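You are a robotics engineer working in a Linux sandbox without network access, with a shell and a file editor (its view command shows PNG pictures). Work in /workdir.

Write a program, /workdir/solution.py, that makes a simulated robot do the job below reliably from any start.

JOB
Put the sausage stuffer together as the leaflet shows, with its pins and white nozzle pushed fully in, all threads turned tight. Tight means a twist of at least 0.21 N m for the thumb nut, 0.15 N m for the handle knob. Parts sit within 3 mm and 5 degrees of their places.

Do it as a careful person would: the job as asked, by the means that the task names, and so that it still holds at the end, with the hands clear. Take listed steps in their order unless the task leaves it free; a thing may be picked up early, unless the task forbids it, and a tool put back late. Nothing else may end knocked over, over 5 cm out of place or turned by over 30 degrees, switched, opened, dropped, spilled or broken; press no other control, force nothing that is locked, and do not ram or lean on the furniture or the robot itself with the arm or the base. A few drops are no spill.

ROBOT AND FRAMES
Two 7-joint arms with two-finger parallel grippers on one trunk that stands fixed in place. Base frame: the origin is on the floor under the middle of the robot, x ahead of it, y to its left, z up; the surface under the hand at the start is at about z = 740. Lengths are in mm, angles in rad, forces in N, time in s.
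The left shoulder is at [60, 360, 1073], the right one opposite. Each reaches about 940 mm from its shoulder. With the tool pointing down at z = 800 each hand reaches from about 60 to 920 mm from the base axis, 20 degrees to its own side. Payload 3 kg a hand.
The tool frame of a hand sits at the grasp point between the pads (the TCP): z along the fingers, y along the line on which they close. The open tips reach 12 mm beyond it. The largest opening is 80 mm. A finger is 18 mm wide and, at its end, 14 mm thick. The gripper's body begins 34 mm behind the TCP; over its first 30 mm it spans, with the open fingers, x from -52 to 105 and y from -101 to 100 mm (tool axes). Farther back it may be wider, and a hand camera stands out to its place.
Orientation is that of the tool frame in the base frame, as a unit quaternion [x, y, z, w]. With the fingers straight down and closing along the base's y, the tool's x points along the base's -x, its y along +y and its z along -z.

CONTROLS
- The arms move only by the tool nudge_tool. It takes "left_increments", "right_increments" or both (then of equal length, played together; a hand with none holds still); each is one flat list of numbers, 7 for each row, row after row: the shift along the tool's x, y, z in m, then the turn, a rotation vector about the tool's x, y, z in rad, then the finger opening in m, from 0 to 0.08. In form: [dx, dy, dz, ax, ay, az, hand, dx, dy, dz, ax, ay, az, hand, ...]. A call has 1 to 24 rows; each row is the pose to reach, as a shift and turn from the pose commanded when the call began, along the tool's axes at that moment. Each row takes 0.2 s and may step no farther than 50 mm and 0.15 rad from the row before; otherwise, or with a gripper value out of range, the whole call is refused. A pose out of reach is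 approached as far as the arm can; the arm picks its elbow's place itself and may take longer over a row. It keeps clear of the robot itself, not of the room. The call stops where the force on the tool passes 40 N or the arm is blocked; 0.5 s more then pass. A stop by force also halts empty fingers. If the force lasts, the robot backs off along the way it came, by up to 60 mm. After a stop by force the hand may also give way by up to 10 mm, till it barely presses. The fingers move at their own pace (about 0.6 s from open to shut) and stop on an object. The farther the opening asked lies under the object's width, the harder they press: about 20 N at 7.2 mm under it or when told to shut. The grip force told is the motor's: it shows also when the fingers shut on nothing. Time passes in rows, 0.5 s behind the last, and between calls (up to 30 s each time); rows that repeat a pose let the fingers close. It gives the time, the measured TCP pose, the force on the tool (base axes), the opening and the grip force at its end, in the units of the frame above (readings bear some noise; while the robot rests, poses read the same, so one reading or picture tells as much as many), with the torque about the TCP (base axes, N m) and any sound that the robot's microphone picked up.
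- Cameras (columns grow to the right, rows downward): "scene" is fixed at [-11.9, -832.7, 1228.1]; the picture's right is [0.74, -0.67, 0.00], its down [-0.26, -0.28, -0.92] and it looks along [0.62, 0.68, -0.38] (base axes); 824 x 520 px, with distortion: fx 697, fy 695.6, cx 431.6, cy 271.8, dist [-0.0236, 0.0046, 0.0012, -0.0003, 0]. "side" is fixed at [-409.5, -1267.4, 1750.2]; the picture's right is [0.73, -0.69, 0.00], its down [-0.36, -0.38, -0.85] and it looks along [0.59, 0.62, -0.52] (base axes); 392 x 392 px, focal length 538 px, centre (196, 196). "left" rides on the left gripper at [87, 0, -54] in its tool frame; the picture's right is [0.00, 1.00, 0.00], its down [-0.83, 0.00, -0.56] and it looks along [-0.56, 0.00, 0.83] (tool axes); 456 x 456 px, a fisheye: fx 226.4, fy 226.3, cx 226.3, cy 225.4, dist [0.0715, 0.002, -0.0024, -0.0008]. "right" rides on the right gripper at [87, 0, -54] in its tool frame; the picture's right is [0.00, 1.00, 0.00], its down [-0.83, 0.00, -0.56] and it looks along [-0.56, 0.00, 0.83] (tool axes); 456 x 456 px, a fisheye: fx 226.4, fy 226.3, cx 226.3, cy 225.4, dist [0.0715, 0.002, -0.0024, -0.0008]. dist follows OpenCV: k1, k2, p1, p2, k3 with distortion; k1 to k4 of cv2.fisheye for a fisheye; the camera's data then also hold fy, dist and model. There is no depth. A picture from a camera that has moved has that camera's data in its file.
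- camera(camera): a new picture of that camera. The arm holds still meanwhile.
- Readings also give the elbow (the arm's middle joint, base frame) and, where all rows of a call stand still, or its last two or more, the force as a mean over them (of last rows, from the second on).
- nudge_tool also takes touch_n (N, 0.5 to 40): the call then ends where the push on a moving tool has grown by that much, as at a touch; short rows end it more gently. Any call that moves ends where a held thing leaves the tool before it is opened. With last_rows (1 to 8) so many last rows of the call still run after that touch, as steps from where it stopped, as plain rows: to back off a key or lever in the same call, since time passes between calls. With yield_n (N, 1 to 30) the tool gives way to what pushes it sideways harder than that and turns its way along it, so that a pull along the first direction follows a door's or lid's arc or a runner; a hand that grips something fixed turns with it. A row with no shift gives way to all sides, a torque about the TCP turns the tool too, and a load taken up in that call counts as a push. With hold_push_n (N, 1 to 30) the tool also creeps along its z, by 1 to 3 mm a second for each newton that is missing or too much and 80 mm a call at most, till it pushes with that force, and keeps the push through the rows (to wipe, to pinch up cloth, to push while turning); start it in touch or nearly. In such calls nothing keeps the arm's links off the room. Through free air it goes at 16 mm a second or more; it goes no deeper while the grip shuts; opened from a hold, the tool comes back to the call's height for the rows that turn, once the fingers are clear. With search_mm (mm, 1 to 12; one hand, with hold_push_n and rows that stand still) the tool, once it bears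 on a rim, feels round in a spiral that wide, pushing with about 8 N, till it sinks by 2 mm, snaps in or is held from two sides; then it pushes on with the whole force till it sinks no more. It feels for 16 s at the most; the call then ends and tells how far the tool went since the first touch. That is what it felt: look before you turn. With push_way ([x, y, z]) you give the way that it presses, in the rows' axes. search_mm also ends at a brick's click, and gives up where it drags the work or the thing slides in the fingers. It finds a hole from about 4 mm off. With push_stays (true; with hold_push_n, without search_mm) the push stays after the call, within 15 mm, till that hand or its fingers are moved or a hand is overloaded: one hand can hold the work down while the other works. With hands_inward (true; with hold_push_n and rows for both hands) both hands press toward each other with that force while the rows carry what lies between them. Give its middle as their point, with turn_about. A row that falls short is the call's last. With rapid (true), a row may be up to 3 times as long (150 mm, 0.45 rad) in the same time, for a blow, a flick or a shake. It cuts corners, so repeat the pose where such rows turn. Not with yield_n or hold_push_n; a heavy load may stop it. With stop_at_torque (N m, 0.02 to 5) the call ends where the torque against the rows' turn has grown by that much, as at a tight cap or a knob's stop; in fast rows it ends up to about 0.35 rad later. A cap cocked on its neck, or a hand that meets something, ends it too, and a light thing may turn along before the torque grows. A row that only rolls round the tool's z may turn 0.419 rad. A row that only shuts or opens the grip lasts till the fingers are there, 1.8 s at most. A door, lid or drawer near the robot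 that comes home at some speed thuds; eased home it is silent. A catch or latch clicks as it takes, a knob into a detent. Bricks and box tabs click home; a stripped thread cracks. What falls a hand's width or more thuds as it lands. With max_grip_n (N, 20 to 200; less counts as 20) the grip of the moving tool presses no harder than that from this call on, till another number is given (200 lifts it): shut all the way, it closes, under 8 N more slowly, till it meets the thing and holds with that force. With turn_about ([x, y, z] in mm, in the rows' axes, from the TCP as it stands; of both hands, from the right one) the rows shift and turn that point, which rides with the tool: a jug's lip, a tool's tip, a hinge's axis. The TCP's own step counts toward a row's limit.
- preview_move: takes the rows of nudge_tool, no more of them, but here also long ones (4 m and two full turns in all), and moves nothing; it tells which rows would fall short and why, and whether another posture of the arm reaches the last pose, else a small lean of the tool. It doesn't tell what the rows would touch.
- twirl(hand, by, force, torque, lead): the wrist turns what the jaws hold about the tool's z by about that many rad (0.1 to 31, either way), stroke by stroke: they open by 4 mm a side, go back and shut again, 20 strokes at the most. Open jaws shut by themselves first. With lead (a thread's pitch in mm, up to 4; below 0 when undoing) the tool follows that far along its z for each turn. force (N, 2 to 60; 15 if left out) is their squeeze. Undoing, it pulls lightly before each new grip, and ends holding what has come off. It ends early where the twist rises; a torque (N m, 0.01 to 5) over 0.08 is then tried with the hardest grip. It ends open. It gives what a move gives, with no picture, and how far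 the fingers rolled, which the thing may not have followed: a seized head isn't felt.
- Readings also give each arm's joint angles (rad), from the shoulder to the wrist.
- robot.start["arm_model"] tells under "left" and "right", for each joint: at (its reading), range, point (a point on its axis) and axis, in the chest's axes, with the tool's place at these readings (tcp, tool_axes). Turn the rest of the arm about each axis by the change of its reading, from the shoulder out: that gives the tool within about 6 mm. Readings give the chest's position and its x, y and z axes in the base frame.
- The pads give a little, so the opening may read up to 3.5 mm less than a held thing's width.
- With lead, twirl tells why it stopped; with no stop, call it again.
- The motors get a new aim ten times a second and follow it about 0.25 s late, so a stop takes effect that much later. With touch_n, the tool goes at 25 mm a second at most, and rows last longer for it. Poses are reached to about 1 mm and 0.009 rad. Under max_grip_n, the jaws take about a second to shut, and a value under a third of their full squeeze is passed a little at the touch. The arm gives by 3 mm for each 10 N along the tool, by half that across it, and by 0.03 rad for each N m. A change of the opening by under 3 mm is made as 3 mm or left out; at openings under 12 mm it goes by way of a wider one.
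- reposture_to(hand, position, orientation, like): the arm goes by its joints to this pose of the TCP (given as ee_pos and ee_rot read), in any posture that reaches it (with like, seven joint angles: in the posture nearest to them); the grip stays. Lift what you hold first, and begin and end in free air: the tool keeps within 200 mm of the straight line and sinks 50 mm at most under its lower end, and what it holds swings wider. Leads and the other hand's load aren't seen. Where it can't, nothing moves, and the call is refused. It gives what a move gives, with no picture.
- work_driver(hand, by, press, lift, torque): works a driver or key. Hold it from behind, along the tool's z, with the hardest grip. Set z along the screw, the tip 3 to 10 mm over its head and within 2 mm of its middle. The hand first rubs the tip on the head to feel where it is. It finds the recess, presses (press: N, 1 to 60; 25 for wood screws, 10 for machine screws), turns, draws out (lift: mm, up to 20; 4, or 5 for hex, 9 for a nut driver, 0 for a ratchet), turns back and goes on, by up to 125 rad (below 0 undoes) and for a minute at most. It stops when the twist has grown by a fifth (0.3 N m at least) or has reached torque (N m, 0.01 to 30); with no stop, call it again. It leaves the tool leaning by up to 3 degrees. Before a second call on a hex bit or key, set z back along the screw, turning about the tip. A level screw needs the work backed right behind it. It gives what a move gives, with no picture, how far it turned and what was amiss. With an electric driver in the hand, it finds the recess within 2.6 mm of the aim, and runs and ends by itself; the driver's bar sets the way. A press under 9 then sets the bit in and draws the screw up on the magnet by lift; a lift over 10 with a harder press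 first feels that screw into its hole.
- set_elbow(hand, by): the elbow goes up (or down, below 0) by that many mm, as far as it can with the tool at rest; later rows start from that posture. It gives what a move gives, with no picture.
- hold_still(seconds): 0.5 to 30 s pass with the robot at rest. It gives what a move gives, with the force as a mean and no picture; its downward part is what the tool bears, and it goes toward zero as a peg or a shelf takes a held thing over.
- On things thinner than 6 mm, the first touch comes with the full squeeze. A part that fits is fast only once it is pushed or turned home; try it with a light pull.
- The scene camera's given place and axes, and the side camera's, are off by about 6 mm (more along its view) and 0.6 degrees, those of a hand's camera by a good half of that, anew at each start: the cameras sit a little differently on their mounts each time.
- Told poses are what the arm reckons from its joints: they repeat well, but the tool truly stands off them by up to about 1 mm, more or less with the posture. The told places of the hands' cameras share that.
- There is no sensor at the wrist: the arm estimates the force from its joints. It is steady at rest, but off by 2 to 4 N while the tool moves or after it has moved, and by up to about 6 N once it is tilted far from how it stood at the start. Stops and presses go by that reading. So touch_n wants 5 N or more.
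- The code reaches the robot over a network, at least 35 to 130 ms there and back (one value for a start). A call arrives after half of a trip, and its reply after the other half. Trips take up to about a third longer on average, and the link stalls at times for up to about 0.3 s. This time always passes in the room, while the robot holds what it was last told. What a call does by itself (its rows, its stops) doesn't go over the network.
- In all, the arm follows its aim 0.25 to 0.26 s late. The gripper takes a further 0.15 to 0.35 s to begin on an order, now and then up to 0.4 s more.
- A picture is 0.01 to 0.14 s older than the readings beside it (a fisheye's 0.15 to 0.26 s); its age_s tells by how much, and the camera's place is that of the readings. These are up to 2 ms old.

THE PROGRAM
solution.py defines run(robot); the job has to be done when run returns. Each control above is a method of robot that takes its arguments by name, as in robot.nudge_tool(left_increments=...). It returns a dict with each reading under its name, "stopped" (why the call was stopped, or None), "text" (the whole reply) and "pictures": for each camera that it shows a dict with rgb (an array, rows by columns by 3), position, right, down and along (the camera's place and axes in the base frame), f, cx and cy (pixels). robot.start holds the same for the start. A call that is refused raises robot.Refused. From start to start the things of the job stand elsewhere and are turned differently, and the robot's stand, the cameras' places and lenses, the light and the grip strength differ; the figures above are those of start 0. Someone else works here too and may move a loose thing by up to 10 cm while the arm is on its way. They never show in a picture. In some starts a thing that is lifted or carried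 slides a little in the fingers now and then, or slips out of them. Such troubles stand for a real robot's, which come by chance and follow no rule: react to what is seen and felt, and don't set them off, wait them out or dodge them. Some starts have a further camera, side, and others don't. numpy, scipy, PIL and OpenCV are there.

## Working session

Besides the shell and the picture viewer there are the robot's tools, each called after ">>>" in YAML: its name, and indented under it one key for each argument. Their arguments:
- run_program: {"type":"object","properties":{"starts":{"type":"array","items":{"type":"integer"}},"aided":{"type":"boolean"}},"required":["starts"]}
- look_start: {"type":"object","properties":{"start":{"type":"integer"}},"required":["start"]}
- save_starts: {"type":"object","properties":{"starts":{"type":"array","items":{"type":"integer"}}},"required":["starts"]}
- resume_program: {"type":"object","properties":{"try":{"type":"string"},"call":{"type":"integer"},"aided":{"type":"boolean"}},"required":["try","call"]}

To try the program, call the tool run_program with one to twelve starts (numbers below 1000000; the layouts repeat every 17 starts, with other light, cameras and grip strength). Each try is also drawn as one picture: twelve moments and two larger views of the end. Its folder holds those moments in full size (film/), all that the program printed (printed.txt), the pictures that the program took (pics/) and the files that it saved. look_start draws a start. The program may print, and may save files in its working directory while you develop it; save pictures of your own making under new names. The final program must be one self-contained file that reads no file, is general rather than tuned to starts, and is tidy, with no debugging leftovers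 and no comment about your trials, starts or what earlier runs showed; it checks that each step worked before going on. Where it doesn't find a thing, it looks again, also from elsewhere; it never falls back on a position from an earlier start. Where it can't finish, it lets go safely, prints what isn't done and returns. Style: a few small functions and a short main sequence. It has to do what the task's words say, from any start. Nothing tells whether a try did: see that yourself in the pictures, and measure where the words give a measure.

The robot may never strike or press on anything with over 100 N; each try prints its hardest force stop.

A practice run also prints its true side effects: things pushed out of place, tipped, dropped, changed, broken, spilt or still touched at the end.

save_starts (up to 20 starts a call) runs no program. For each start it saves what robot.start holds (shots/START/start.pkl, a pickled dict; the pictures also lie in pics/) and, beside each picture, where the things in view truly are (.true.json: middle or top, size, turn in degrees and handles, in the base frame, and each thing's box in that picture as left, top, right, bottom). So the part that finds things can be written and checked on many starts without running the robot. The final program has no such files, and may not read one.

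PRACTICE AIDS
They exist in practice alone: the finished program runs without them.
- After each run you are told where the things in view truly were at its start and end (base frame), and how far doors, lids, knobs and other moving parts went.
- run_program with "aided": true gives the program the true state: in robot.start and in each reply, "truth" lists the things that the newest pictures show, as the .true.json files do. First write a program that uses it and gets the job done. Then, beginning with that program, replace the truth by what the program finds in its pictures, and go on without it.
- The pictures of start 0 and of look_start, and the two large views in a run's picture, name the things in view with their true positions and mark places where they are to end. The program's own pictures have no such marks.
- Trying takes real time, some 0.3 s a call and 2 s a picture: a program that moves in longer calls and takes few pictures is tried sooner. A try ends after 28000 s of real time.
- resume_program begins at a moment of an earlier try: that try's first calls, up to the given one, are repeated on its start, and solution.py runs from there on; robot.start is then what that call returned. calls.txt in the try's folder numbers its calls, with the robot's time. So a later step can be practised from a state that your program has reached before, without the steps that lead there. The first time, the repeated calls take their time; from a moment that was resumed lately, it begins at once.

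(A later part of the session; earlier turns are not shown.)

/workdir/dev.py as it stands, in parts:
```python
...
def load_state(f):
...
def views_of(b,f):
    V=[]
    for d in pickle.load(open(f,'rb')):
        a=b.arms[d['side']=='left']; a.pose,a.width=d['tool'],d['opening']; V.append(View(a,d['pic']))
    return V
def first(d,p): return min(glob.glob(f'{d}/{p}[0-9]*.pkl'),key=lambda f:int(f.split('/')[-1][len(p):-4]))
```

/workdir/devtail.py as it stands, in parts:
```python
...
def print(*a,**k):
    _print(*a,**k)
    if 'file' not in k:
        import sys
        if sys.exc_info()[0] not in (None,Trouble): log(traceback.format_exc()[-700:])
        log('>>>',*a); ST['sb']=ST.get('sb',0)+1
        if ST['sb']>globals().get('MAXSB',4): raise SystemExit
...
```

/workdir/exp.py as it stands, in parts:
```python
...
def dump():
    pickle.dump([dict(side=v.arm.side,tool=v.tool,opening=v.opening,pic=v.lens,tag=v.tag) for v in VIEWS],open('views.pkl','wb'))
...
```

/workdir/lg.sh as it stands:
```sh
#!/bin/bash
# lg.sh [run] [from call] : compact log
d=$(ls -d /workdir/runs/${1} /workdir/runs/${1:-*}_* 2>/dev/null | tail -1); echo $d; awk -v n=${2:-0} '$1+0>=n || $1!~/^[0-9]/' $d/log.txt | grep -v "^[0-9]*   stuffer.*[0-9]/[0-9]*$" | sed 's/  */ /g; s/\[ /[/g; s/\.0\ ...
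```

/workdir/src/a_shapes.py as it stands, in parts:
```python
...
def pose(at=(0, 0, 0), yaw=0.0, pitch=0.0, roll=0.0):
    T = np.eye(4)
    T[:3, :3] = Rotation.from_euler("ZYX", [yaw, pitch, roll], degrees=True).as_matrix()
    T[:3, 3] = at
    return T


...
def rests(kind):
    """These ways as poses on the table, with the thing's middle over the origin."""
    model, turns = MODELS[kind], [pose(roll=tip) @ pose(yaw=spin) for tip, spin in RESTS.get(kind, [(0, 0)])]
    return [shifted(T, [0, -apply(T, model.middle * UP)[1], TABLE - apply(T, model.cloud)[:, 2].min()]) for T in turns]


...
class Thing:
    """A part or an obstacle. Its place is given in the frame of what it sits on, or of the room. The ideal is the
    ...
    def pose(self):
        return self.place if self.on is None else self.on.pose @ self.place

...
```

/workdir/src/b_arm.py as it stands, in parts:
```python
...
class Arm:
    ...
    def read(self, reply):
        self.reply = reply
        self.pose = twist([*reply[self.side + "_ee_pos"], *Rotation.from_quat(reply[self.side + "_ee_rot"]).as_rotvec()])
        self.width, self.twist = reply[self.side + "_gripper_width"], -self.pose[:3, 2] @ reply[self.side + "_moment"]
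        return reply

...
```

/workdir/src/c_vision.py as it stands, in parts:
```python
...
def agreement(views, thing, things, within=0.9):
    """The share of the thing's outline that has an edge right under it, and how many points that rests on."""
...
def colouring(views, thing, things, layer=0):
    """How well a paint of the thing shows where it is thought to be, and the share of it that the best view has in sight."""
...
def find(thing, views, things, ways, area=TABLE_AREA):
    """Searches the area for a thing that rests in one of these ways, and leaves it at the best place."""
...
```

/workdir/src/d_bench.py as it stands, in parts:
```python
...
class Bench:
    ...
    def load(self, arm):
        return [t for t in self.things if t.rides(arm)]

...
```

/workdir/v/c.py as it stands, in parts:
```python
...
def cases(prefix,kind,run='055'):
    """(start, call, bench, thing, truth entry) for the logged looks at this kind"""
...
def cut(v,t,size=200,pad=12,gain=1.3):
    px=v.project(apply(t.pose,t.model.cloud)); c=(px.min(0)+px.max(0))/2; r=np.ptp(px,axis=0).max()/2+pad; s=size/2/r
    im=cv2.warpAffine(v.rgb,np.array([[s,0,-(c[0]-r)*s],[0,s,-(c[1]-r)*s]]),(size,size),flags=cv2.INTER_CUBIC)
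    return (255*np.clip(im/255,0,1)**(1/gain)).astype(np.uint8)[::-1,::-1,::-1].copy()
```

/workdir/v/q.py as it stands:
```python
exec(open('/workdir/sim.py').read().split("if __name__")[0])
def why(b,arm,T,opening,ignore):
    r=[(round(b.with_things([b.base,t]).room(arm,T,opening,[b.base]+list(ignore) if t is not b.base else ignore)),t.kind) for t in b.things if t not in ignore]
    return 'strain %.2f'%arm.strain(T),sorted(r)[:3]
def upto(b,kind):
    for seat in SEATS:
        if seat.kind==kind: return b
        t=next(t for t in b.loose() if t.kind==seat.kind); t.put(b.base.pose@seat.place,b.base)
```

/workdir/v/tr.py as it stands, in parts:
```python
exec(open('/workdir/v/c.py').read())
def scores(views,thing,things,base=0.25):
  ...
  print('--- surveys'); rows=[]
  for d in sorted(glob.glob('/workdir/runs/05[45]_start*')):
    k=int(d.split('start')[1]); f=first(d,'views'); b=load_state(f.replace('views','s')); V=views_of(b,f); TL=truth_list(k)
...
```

```bash
cd /workdir && ./lg.sh 055_start1 125 150 62; for k in 1 2 3 4 5 6 7 9 10 12 14 15; do echo -n "$k: "; awk '/PLAN.*SEAT/{if(n)printf "%s:%d ",k,c; k=$3; c=-1; n=1; on=1} /feel left/&&on{c++} /TRUE|Setback/{on=0} END{print k":"c}' runs/055_start$k/log.txt; done
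```

```text
/workdir/runs/055_start1
126 locate yellow nozzle [2.3 -3.1 0 0.1] 0.58/195 col 0.87 e [-2 -2 -0] t0
129 locate yellow nozzle [0.4 0.6 0 -0.1] 0.49/486 col 0.56 e [-1 -2 -0] t0
131 feel left -1.1 free F [0.3 1.8 -0.1]
133 take True width 17.1
136 held [0.4 -1.2 -3.2 -0.9 0.3 0.3] 0.62/397 col 0.63 e [-2 -0 -1] t40
139 held [1 -1.2 -3.5 -1.3 -0.1 0.4] 0.74/399 col 0.41 e [-0 2 -2] t1
142 held [1 -1.4 -3.3 -1.2 0.3 0.4] 0.71/399 col 0.43 e [0 1 -2] t0
146 feel left 4.4 touch F [0.6 0.7 1.7]
150 stuffer [-0.3 -0 -0.1 -0] 0.63/1858 yellow nozzle [-0.3 0.3 2.2 0.1 -0.4 0] 0.67/479 col 0.46
150 TRUE yellow nozzle [66.9 50.7 74] y-16 t0 z16.0;
150 STEP 1 column
150 PLAN column SEAT left from [744 139] grip 0 cost 1 t 277/449
155 locate column [1.1 -2.6 0 -0.2] 0.60/176 col 0.15 e [0 0 0] t0
158 locate column [0 0.7 0 0.6] 0.71/208 col 0.25 e [-0 -0 0] t0
160 feel left -0.6 free F [-2 1.6 1]
162 take True width 13.8
165 held [-0.4 1.3 0.4 0.5 -0.4 0.1] 0.82/291 col 0.38 e [-0 1 1] t0
168 held [-0.8 1.6 0.2 0.4 -0.3 0.1] 0.84/291 col 0.33 e [-0 2 1] t1
171 held [-0.9 1.3 0.3 0.4 -0.3 0.1] 0.84/291 col 0.34 e [-1 2 0] t1
175 feel left 42.1 touch F [-2 -0.3 0.4]
177 held [-0.7 1.6 -0.2 0.4 -0.7 0.1] 0.84/273 col 0.34 e [-1 2 -0] t0
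182 feel left 42.6 touch F [-1.3 0.5 1.1]
187 feel left 42.7 touch F [-1.9 1 -0.2]
189 held [-0.7 1.2 -0 0.4 -0.6 0.1] 0.87/272 col 0.36 e [-0 2 0] t1
194 feel left 42.6 touch F [-0.2 0 -0.7]
199 !! nudge_tool  stops so far: 1, the hardest at 40 N | stopped in row 2 (left hand): the force on the tool passed its limit at 40 N (the readings a
199 feel left 42.7 touch F [-1.1 -0.3 -2.3]
201 held [-0.8 1.3 -0.2 0.3 -0.6 0.1] 0.84/290 col 0.36 e [-1 3 -0] t1
206 feel left 42.6 touch F [-1.9 -0.2 0.7]
211 feel left 42.3 touch F [-0.7 -0.7 1]
213 held [-0.4 1.2 -0.3 0.2 -0.6 0.1] 0.85/271 col 0.33 e [-1 2 0] t1
218 feel left 43.1 touch F [-2.2 1.3 -0.2]
223 feel left 42.8 touch F [-0.9 -0.7 0.7]
225 held [-0.7 1.5 -0.1 0.2 0.3 0.1] 0.86/286 col 0.35 e [-1 2 0] t2
230 feel left 2.6 free F [-0.1 1.1 4.2]
234 stuffer [0.1 -0.2 -0.4 0.1] 0.68/1294 column [1.2 0.1 -0.8 -0.1 -0.3 -1.2] 0.83/326 col 0.16
234 TRUE column [-87.9 -0.9 104] y0 t0 z16.0;
234 STEP 2 column
234 PLAN column SEAT right from [717 185] grip 6 cost 7 t 368/561
240 locate column [0.1 -0.2 0 0.3] 0.46/193 col 0.03 e [-0 0 0] t0
240 take None width 44.1
240 >>> Setback: the column is no longer where it was
255 unwind right
268 SURVEY done t 420/605 [-4.4 -2.4 -5.4 -0.3 -0.2 0] [-4.1 2.5 -7.9 0.2 -0 0.3]
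268 STEP 2 column
268 PLAN column SEAT right from [717 186] grip 6 cost 7 t 420/606
273 locate column [-0.2 -1.4 0 0.1] 0.45/194 col 0.03 e [-1 -0 0] t0
273 take None width 44.1
273 >>> Setback: the column is no longer where it was
301 SURVEY done t 473/647 [-4.6 -2.9 -5.6 -0.4 -0.2 -0] [-4.1 2.6 -7.7 0.2 0 0.3]
301 STEP 2 column
301 PLAN column SEAT right from [716 186] grip 6 cost 7 t 473/648
306 locate column [0.2 -1.4 0 0.3] 0.47/194 col 0.02 e [-1 -1 0] t0
306 take None width 44.1
306 >>> Setback: the column is no longer where it was
334 SURVEY done t 523/689 [-4.7 -2.9 -5.7 -0.4 -0.2 -0] [-4.2 2.4 -8 0.2 0 0.3]
334 STEP 2 column
334 PLAN column SEAT right from [716 186] grip 6 cost 7 t 523/690
339 locate column [-0.1 -1.7 0 0.2] 0.48/194 col 0.03 e [-1 -0 0] t0
339 take None width 44.1
339 >>> Setback: the column is no longer where it was
367 SURVEY done t 577/734 [-4.6 -2.7 -5.8 -0.3 -0.2 -0] [-4.3 2.7 -7.6 0.3 -0 0.3]
1: yellow:1 column:10 column:-1 column:-1 column:-1 column:-1 column:-1
2: :
3: yellow:5 column:1 column:2 pin:-1 pin:1
4: yellow:18 yellow:18 yellow:17 column:1 column:1 pin:1
5: yellow:9 column:1 column:1 pin:18 pin:1 pin:1 barrel:-1 barrel:-1 barrel:-1
6: yellow:3 column:1 column:6 pin:1 pin:1 barrel:1 white:1 plunger:1 cover:1 bar:2 nut:2 nut:-1 nut:2 handle:3 knob:4
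7: yellow:7 column:1 column:1 pin:1
9: yellow:1 column:2
10: yellow:18 yellow:5 column:1 column:3 pin:7 pin:2 barrel:1
12: yellow:1 column:1 column:2 pin:1 pin:1 barrel:1 white:1 plunger:1 cover:1 bar:6 nut:2 nut:1
14: yellow:1 column:1 column:1 pin:1 pin:1 pin:0 pin:1 barrel:2 white:1 plunger:1 cover:1 bar:2 nut:2 nut:1 handle:3 knob:0 knob:0
15: yellow:1 column:1 column:1 pin:-1 pin:1 pin:1 barrel:18
```

```bash
cd /workdir && grep -l "left the tool" runs/*/log.txt runs/*/printed.txt 2>/dev/null | sed 's/\/[a-z]*.txt//' | sort -u | tr '\n' ' '; echo; grep -h "SLID" runs/05[45]*/log.txt | sed 's/  */ /g' | cut -c1-150 | head -20; ./lg.sh 055_start14 800 170 75 | grep -v "stuffer\|held"
```

```text
runs/005_start5 runs/006_start5 runs/015_start16 runs/026_start16 runs/030_start16 runs/042_start16 runs/055_start14 runs/055_start3 
126 held SLID [ 1.2 -0.4 -3.6 1.9 5.3 -0.1] [ 0.0 0.0 0.0 0.0 -0.0 -0.0] agr 0.77/396 col 0.59 true-est [ 1.0 -1.0 -3.0] yaw -102.0 tilt 2
162 held SLID [-0.2 0.2 1.1 0.3 4.1 -0.0] [ 0.0 0.0 0.0 0.0 -0.0 -0.0] agr 0.72/406 col 0.59 true-est [ 1.0 -1.0 -3.0] yaw -99.0 tilt 2
430 held SLID [ 2.0 -0.8 0.0 -0.0 -12.8 0.1] [ 0.0 0.0 0.0 -0.0 -0.0 0.0] agr 0.84/364 col 0.65 true-est [-1.0 0.0 -1.0] yaw -91.0 tilt 8
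150 held SLID [ 5.8 0.0 21.5 0.0 -0.8 0.0] [ 0.0 0.0 0.0 -0.0 0.0 -0.0] agr 0.81/305 col 0.59 true-est [ 1.0 -1.0 -0.0] yaw -91.0 tilt 0
493 held SLID [-5.9 -0.1 -0.7 0.1 0.7 -6.2] [ 0.0 0.0 0.0 0.0 0.0 -0.0] agr 0.73/854 col 0.37 true-est [-16.0 17.0 -0.0] yaw -103.0 tilt 1
65 held SLID [ 2.4 -0.8 -3.4 -1.1 3.8 0.0] [ 0.0 -0.0 0.0 -0.0 -0.0 -0.0] agr 0.73/389 col 0.57 true-est [ 1.0 -3.0 -3.0] yaw -125.0 tilt 3
113 held SLID [-0.6 -0.1 1.0 -0.9 5.6 0.0] [ 0.0 0.0 0.0 -0.0 0.0 -0.0] agr 0.74/394 col 0.55 true-est [ 1.0 -2.0 -3.0] yaw -122.0 tilt 4
160 held SLID [ 0.0 0.4 3.5 1.4 1.4 -0.1] [ 0.0 0.0 -0.0 0.0 0.0 0.0] agr 0.49/395 col 0.61 true-est [ 1.0 -2.0 -4.0] yaw -109.0 tilt 3
302 held SLID [ 1.6 -0.1 -2.4 2.0 5.8 -0.1] [ 0.0 -0.0 0.0 -0.0 0.0 -0.0] agr 0.73/399 col 0.62 true-est [ 1.0 -2.0 -3.0] yaw -126.0 tilt 4
325 held SLID [ 0.3 -0.4 1.1 -2.5 2.8 0.1] [ 0.0 0.0 -0.0 0.0 0.0 -0.0] agr 0.74/392 col 0.56 true-est [ 1.0 -3.0 -2.0] yaw -122.0 tilt 5
396 held SLID [ 1.5 -0.9 -3.0 -2.0 4.0 0.0] [ 0.0 0.0 0.0 -0.0 -0.0 -0.0] agr 0.78/385 col 0.61 true-est [ 1.0 -2.0 -3.0] yaw -129.0 tilt 4
420 held SLID [-0.4 -0.1 0.2 0.1 4.5 -0.0] [ 0.0 0.0 0.0 0.0 0.0 -0.0] agr 0.74/391 col 0.56 true-est [ 1.0 -2.0 -2.0] yaw -130.0 tilt 4
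456 held SLID [-1.9 0.2 1.0 0.8 7.6 -0.1] [ 0.0 0.0 0.0 0.0 -0.0 -0.0] agr 0.71/394 col 0.56 true-est [ 1.0 -1.0 -2.0] yaw -129.0 tilt 3
102 held SLID [-2.5 -0.2 0.6 1.9 -6.6 0.3] [ 0.0 0.0 0.0 -0.0 -0.0 -0.0] agr 0.51/404 col 0.84 true-est [ 3.0 -2.0 -1.0] yaw 162.0 tilt 1
215 held SLID [-1.4 0.5 21.2 0.0 -0.0 -0.0] [ 0.0 0.0 0.0 0.0 -0.0 -0.0] agr 0.58/173 col 0.01 true-est [-0.0 0.0 21.0] yaw -96.0 tilt 24
221 held SLID [ 5.4 -0.2 14.4 0.0 -0.0 0.0] [-0.0 0.0 0.0 0.0 -0.0 -0.0] agr 0.37/128 col 0.00 true-est [-9.0 1.0 34.0] yaw -96.0 tilt 0
227 held SLID [ 8.7 0.0 20.4 -0.0 -0.0 -0.0] [-0.0 0.0 0.0 0.0 0.0 0.0] agr 0.27/88 col 0.00 true-est [-9.0 1.0 56.0] yaw -96.0 tilt 0
239 held SLID [ 1.0 0.1 1.9 -0.0 0.0 -0.0] [-0.0 0.0 0.0 -0.0 -0.0 0.0] agr 0.25/111 col 0.00 true-est [-9.0 1.0 58.0] yaw -95.0 tilt 0
251 held SLID [ 1.0 -0.0 2.5 0.0 -0.0 -0.0] [-0.0 0.0 0.0 0.0 0.0 0.0] agr 0.30/109 col 0.00 true-est [-9.0 2.0 61.0] yaw -95.0 tilt 1
311 held SLID [ 1.4 0.2 2.2 -0.0 0.0 -0.0] [ 0.0 0.0 -0.0 0.0 -0.0 0.0] agr 0.28/111 col 0.00 true-est [-9.0 1.0 65.0] yaw -95.0 tilt 3
/workdir/runs/055_start14
832 twirl the twist at the wrist rose to the torque asked for
839 twist True need 0.48 [(0.17, 39.7), (0.44, 30.6), (0.4, 30.9), (0.32, 31.4), (0.6, 31.4)]
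842 TRUE nut [-88 -0.3 189] y-46 t0 z178.0; nut [88.6 -0.7 189] y-50 t0 z178.0;
842 STEP 12 handle
842 PLAN handle SEAT right from [718 19] grip 0 cost 5 t 1810/2430
845 locate handle [1.6 0.4 0 0.2] 0.82/166 col 0.19 e [-1 0 0] t0
848 locate handle [1.6 0.2 0 -0.1] 0.69/217 col 0.09 e [-2 -0 0] t0
850 feel left -0.6 free F [-0.8 1.8 -0.5]
852 take True width 25.8
868 feel left 32.7 touch F [-0.1 2.3 -0.1]
875 feel left 31.9 touch F [0.3 0.9 1.1]
880 feel left 2.1 free F [-1.6 0.2 2.1]
884 TRUE handle [-0.8 -1.9 218] y0 t0 z210.0;
884 STEP 13 knob
884 PLAN knob SEAT right from [740 -490] grip 0 cost 1 t 1863/2519
887 locate knob [0.1 -0.8 0 -0] 0.67/83 col 0.83 e [0 1 0] t0
890 locate knob [0.4 0.8 0 -0] 0.59/109 col 0.81 e [0 -0 0] t0
892 feel left 0.8 free F [-1.2 2.3 0.8]
894 take None width 1.6
924 search knob True [777.1 -497.5 740 0 0 -0] 0.66/180 col 0.72
924 SURVEY done t 1916/2566 [0.7 0.7 2.1 0.1 0.2 -0] [0.9 -3.6 -6 0.3 0.5 -0.1]
924 STEP 13 knob
924 PLAN knob SEAT right from [777 -497] grip 0 cost 2 t 1916/2566
928 locate knob [-0.5 -1.6 0 -0] 0.47/83 col 0.80 e [1 2 1] t90
931 locate knob [-0.9 -1.3 0 -0] 0.41/163 col 0.75 e [1 3 1] t90
933 feel left 0.3 free F [-2.1 2.3 -0.9]
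934 take None width 30.6
934 >>> Setback: the fingers missed the knob
934 EXIT
934 END t 1937/2581 cpu 176 mem 215
```

```bash
cd /workdir && sed -n 890,897p runs/055_start14/calls.txt; sed -n 43,48p runs/055_start3/calls.txt; grep -E "^(89[2-9]|90[0-9]) " runs/055_start14/log.txt | cut -c1-400; cat runs/055_start14/printed.txt | cut -c1-300; python - <<'E'
import cv2,numpy as np
ims=[cv2.imread('/workdir/runs/055_start14/'+f) for f in ('o0890_locknob.jpg','o0928_locknob.jpg','o0931_locknob.jpg')]
cv2.imwrite('/workdir/v/a.jpg',np.hstack([im[120:520,120:520] for im in ims]))
E
```

```text
890 1872.0 s camera
891 1873.0 s nudge_tool
892 1874.9 s nudge_tool
893 1876.5 s nudge_tool
894 1878.2 s nudge_tool
895 1879.5 s nudge_tool
896 1880.7 s hold_still
897 1880.9 s camera
43 95.1 s nudge_tool
44 97.0 s nudge_tool
45 98.6 s nudge_tool
46 100.6 s nudge_tool
47 101.8 s nudge_tool
48 103.1 s hold_still
892   feel left 0.8 free F [-1.2  2.3  0.8]
894    !! nudge_tool right joints allow a turn about the tool's z of: [3.142, -3.316] | stopped in row 5 (right hand): the held thing left the tool; the commanded pose is now the measured one
894   take None width 1.6
894 >>> Setback: the right arm stopped: stopped in row 5 (right hand): the held thing left the tool; the commanded pose is now the measured one
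Setback: the barrel is no longer where it was
Setback: the pin does not go home
Setback: the right arm stopped: stopped in row 6 (right hand): the held thing left the tool; the commanded pose is now the measured one
Setback: the right arm stopped: stopped in row 5 (right hand): the held thing left the tool; the commanded pose is now the measured one
Setback: the fingers missed the knob
```

View /workdir/v/a.jpg

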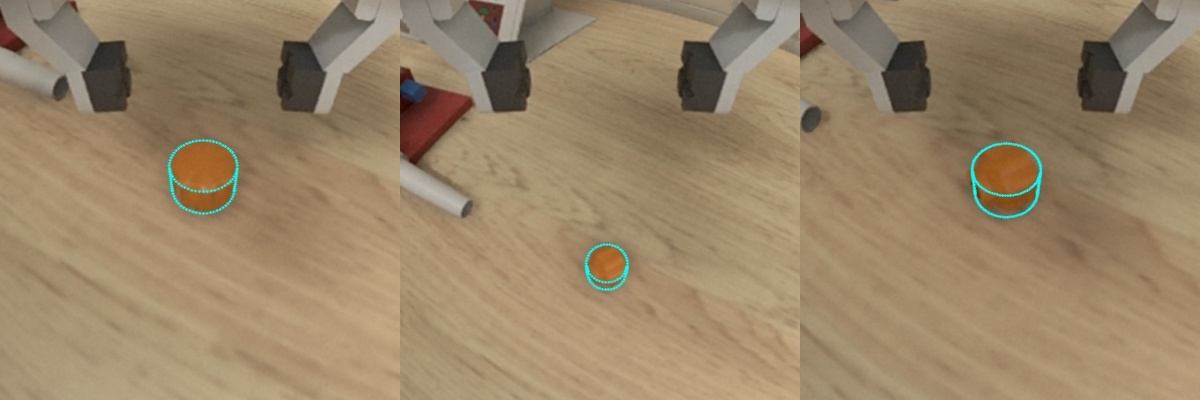

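```bash
cd /workdir && export OMP_NUM_THREADS=1 && cat > v/k.py <<'E'
exec(open('/workdir/v/c.py').read())
ims=[]
for p,kind,n in (('l','knob',8),('h','knob',3),('m','knob',1),('l','nut',3),('h','nut',2),('m','nut',1)):
    L=list(cases(p,kind))
    for b,t,u in (L[:n] if kind=='knob' else L[1::max(len(L)//n,1)][:n]):
        im=cut(b.view,t,230,10,1.6 if kind=='knob' else 2.2); cv2.putText(im,p+b.tag+' t%d'%u['tilt'],(3,14),0,.45,(0,0,255)); ims.append(im)
while len(ims)%6: ims.append(0*ims[0])
cv2.imwrite('/workdir/v/a.jpg',np.vstack([np.hstack(ims[i:i+6]) for i in range(0,len(ims),6)]))
print([u for u in pickle.load(open('/workdir/runs/055_start14/l931.pkl','rb'))['truth'] if 'knob' in u['name']],[u for u in pickle.load(open('/workdir/runs/055_start14/l890.pkl','rb'))['truth'] if 'knob' in u['name']])
E
python v/k.py
```

```text
[{'name': 'handle knob', 'centre': [778.0, -497.0, 753.0], 'size': [28.0, 28.0, 24.0], 'yaw': 61.0, 'tilt': 90, 'foot_top_z': [735.0, 771.0]}] [{'name': 'handle knob', 'centre': [741.0, -490.0, 752.0], 'size': [28.0, 28.0, 24.0], 'yaw': -10.0, 'tilt': 0, 'foot_top_z': [740.0, 764.0]}]
```

View /workdir/v/a.jpg

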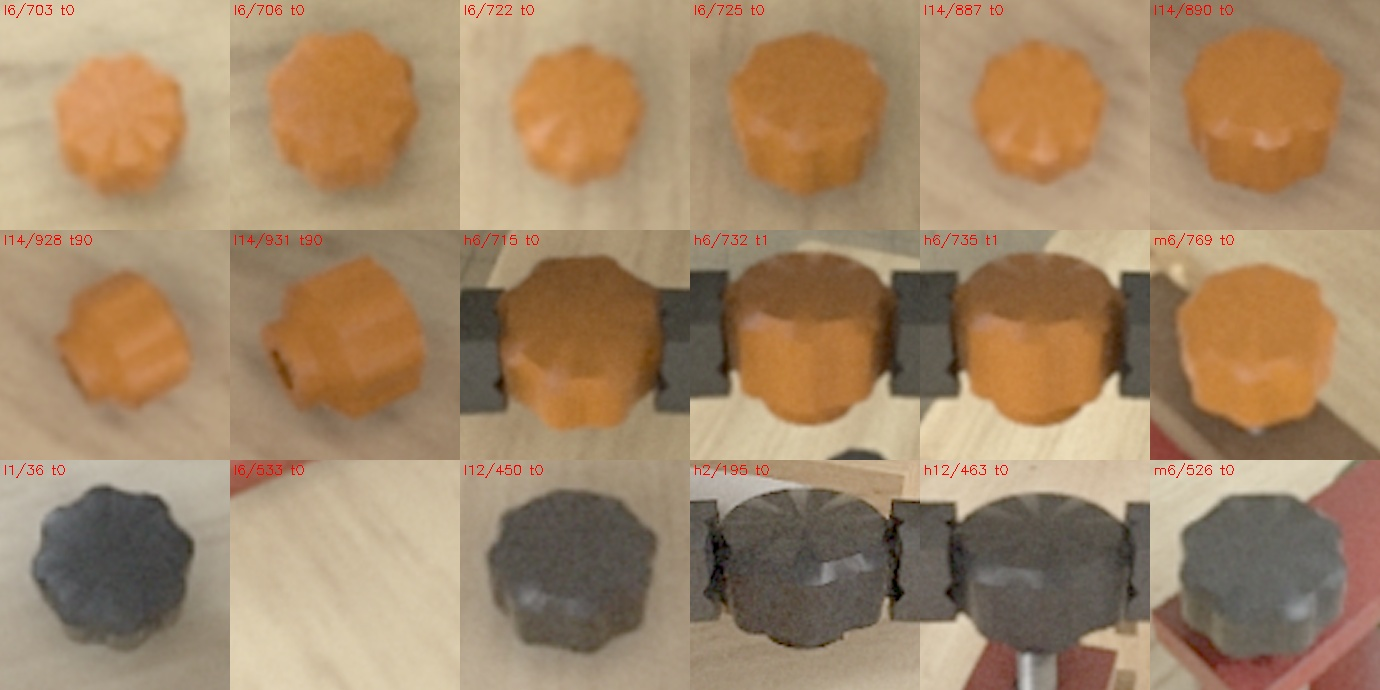

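```bash
cd /workdir && export OMP_NUM_THREADS=1 && cat > v/sv.py <<'E'
exec(open('/workdir/v/c.py').read())
import sys
rows=[]
for d in sorted(glob.glob('/workdir/runs/05[45]_start*'))[int(sys.argv[1])::2]:
    k=int(d.split('start')[1]); f=first(d,'views'); b=load_state(f.replace('views','s')); V=views_of(b,f)
    for t in b.things:
        rows.append((t.kind,k,'pos',*agreement(V,t,b.things),colouring(V,t,b.things)[0]))
    for kind in ('nut','knob','pin','handle','white nozzle','column','cover','barrel','plunger','bar','yellow nozzle'):
        t=Thing(kind,pose()); find(t,V,b.things+[t],rests(kind)[:2])
        rows.append((kind,k,'neg',*agreement(V,t,b.things+[t]),colouring(V,t,b.things+[t])[0]))
    pickle.dump(rows,open('/workdir/v/sv%s.pkl'%sys.argv[1],'wb'))
E
(timeout 560 python v/sv.py 0 & timeout 560 python v/sv.py 1; wait); python - <<'E'
import pickle,numpy as np
np.set_printoptions(precision=2,suppress=True,linewidth=200)
rows=sum((pickle.load(open(f'/workdir/v/sv{i}.pkl','rb')) for i in(0,1)),[])
for kind in sorted({r[0] for r in rows}):
    for lab in('pos','neg'):
        R=np.array([r[3:] for r in rows if r[0]==kind and r[2]==lab])
        if len(R): print('%-14s %s n=%3d'%(kind,lab,len(R)),'agr',np.percentile(R[:,0],[0,10,50,90,100]),'col',np.percentile(R[:,2],[0,10,50,90,100]),'sum',np.percentile(R[:,0]+.3*np.minimum(R[:,2],.6),[0,10,50,90,100]))
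E
```

```text
bar            pos n= 15 agr [0.68 0.72 0.77 0.8  0.83] col [0.62 0.63 0.68 0.72 0.74] sum [0.86 0.9  0.95 0.98 1.01]
bar            neg n= 15 agr [0.29 0.3  0.37 0.44 0.45] col [0.01 0.01 0.01 0.01 0.02] sum [0.3  0.3  0.38 0.45 0.45]
barrel         pos n= 15 agr [0.6  0.61 0.64 0.7  0.71] col [0.42 0.48 0.56 0.63 0.63] sum [0.76 0.78 0.81 0.86 0.87]
barrel         neg n= 15 agr [0.22 0.23 0.27 0.33 0.35] col [0.14 0.26 0.35 0.39 0.4 ] sum [0.34 0.34 0.38 0.42 0.44]
base           pos n= 15 agr [0.66 0.68 0.7  0.72 0.73] col [0.7  0.72 0.74 0.77 0.78] sum [0.84 0.86 0.88 0.9  0.91]
column         pos n= 30 agr [0.56 0.59 0.65 0.69 0.73] col [0.06 0.07 0.09 0.13 0.19] sum [0.58 0.62 0.69 0.72 0.76]
column         neg n= 15 agr [0.25 0.26 0.38 0.51 0.57] col [0.63 0.64 0.77 0.84 0.87] sum [0.43 0.44 0.56 0.69 0.75]
cover          pos n= 15 agr [0.71 0.73 0.75 0.78 0.78] col [0.67 0.7  0.76 0.81 0.83] sum [0.89 0.91 0.93 0.96 0.96]
cover          neg n= 15 agr [0.25 0.27 0.31 0.35 0.43] col [0.01 0.01 0.01 0.01 0.01] sum [0.25 0.27 0.32 0.36 0.44]
handle         pos n= 15 agr [0.71 0.72 0.76 0.83 0.84] col [0.32 0.36 0.52 0.59 0.59] sum [0.87 0.9  0.92 0.94 1.  ]
handle         neg n= 15 agr [0.32 0.37 0.42 0.53 0.54] col [0.07 0.09 0.12 0.18 0.22] sum [0.38 0.4  0.46 0.57 0.59]
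holder         pos n= 15 agr [0.61 0.65 0.72 0.76 0.8 ] col [0.48 0.53 0.61 0.66 0.68] sum [0.79 0.82 0.9  0.93 0.95]
knob           pos n= 15 agr [0.65 0.66 0.76 0.79 0.8 ] col [0.71 0.72 0.79 0.81 0.83] sum [0.83 0.84 0.94 0.97 0.98]
knob           neg n= 15 agr [0.25 0.33 0.42 0.5  0.58] col [0.01 0.01 0.01 0.09 0.14] sum [0.25 0.33 0.45 0.52 0.59]
leaflet        pos n= 15 agr [0.58 0.68 0.75 0.81 0.81] col [0.59 0.62 0.68 0.69 0.71] sum [0.76 0.86 0.93 0.99 0.99]
nut            pos n= 30 agr [0.69 0.7  0.72 0.75 0.78] col [0.44 0.52 0.55 0.6  0.6 ] sum [0.85 0.86 0.88 0.91 0.96]
nut            neg n= 15 agr [0.26 0.28 0.31 0.4  0.53] col [0.19 0.22 0.35 0.45 0.48] sum [0.36 0.38 0.43 0.49 0.61]
pin            pos n= 30 agr [0.53 0.56 0.61 0.67 0.72] col [0.58 0.62 0.66 0.72 0.77] sum [0.71 0.74 0.79 0.84 0.9 ]
pin            neg n= 15 agr [0.28 0.3  0.33 0.42 0.44] col [0.   0.   0.   0.01 0.02] sum [0.29 0.3  0.33 0.42 0.44]
plunger        pos n= 15 agr [0.74 0.75 0.79 0.83 0.83] col [0.64 0.68 0.72 0.75 0.76] sum [0.92 0.93 0.97 1.01 1.01]
plunger        neg n= 15 agr [0.27 0.32 0.38 0.42 0.48] col [0.36 0.43 0.69 0.8  0.85] sum [0.41 0.47 0.53 0.6  0.65]
white nozzle   pos n= 15 agr [0.61 0.66 0.7  0.72 0.73] col [0.73 0.75 0.78 0.8  0.81] sum [0.79 0.84 0.88 0.9  0.91]
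white nozzle   neg n= 15 agr [0.32 0.33 0.39 0.5  0.57] col [0.41 0.47 0.61 0.75 0.88] sum [0.49 0.49 0.57 0.67 0.75]
yellow nozzle  pos n= 15 agr [0.54 0.57 0.62 0.65 0.66] col [0.75 0.77 0.81 0.83 0.83] sum [0.72 0.75 0.8  0.83 0.84]
yellow nozzle  neg n= 15 agr [0.3  0.31 0.36 0.45 0.47] col [0.04 0.04 0.06 0.09 0.09] sum [0.32 0.33 0.37 0.47 0.48]
```

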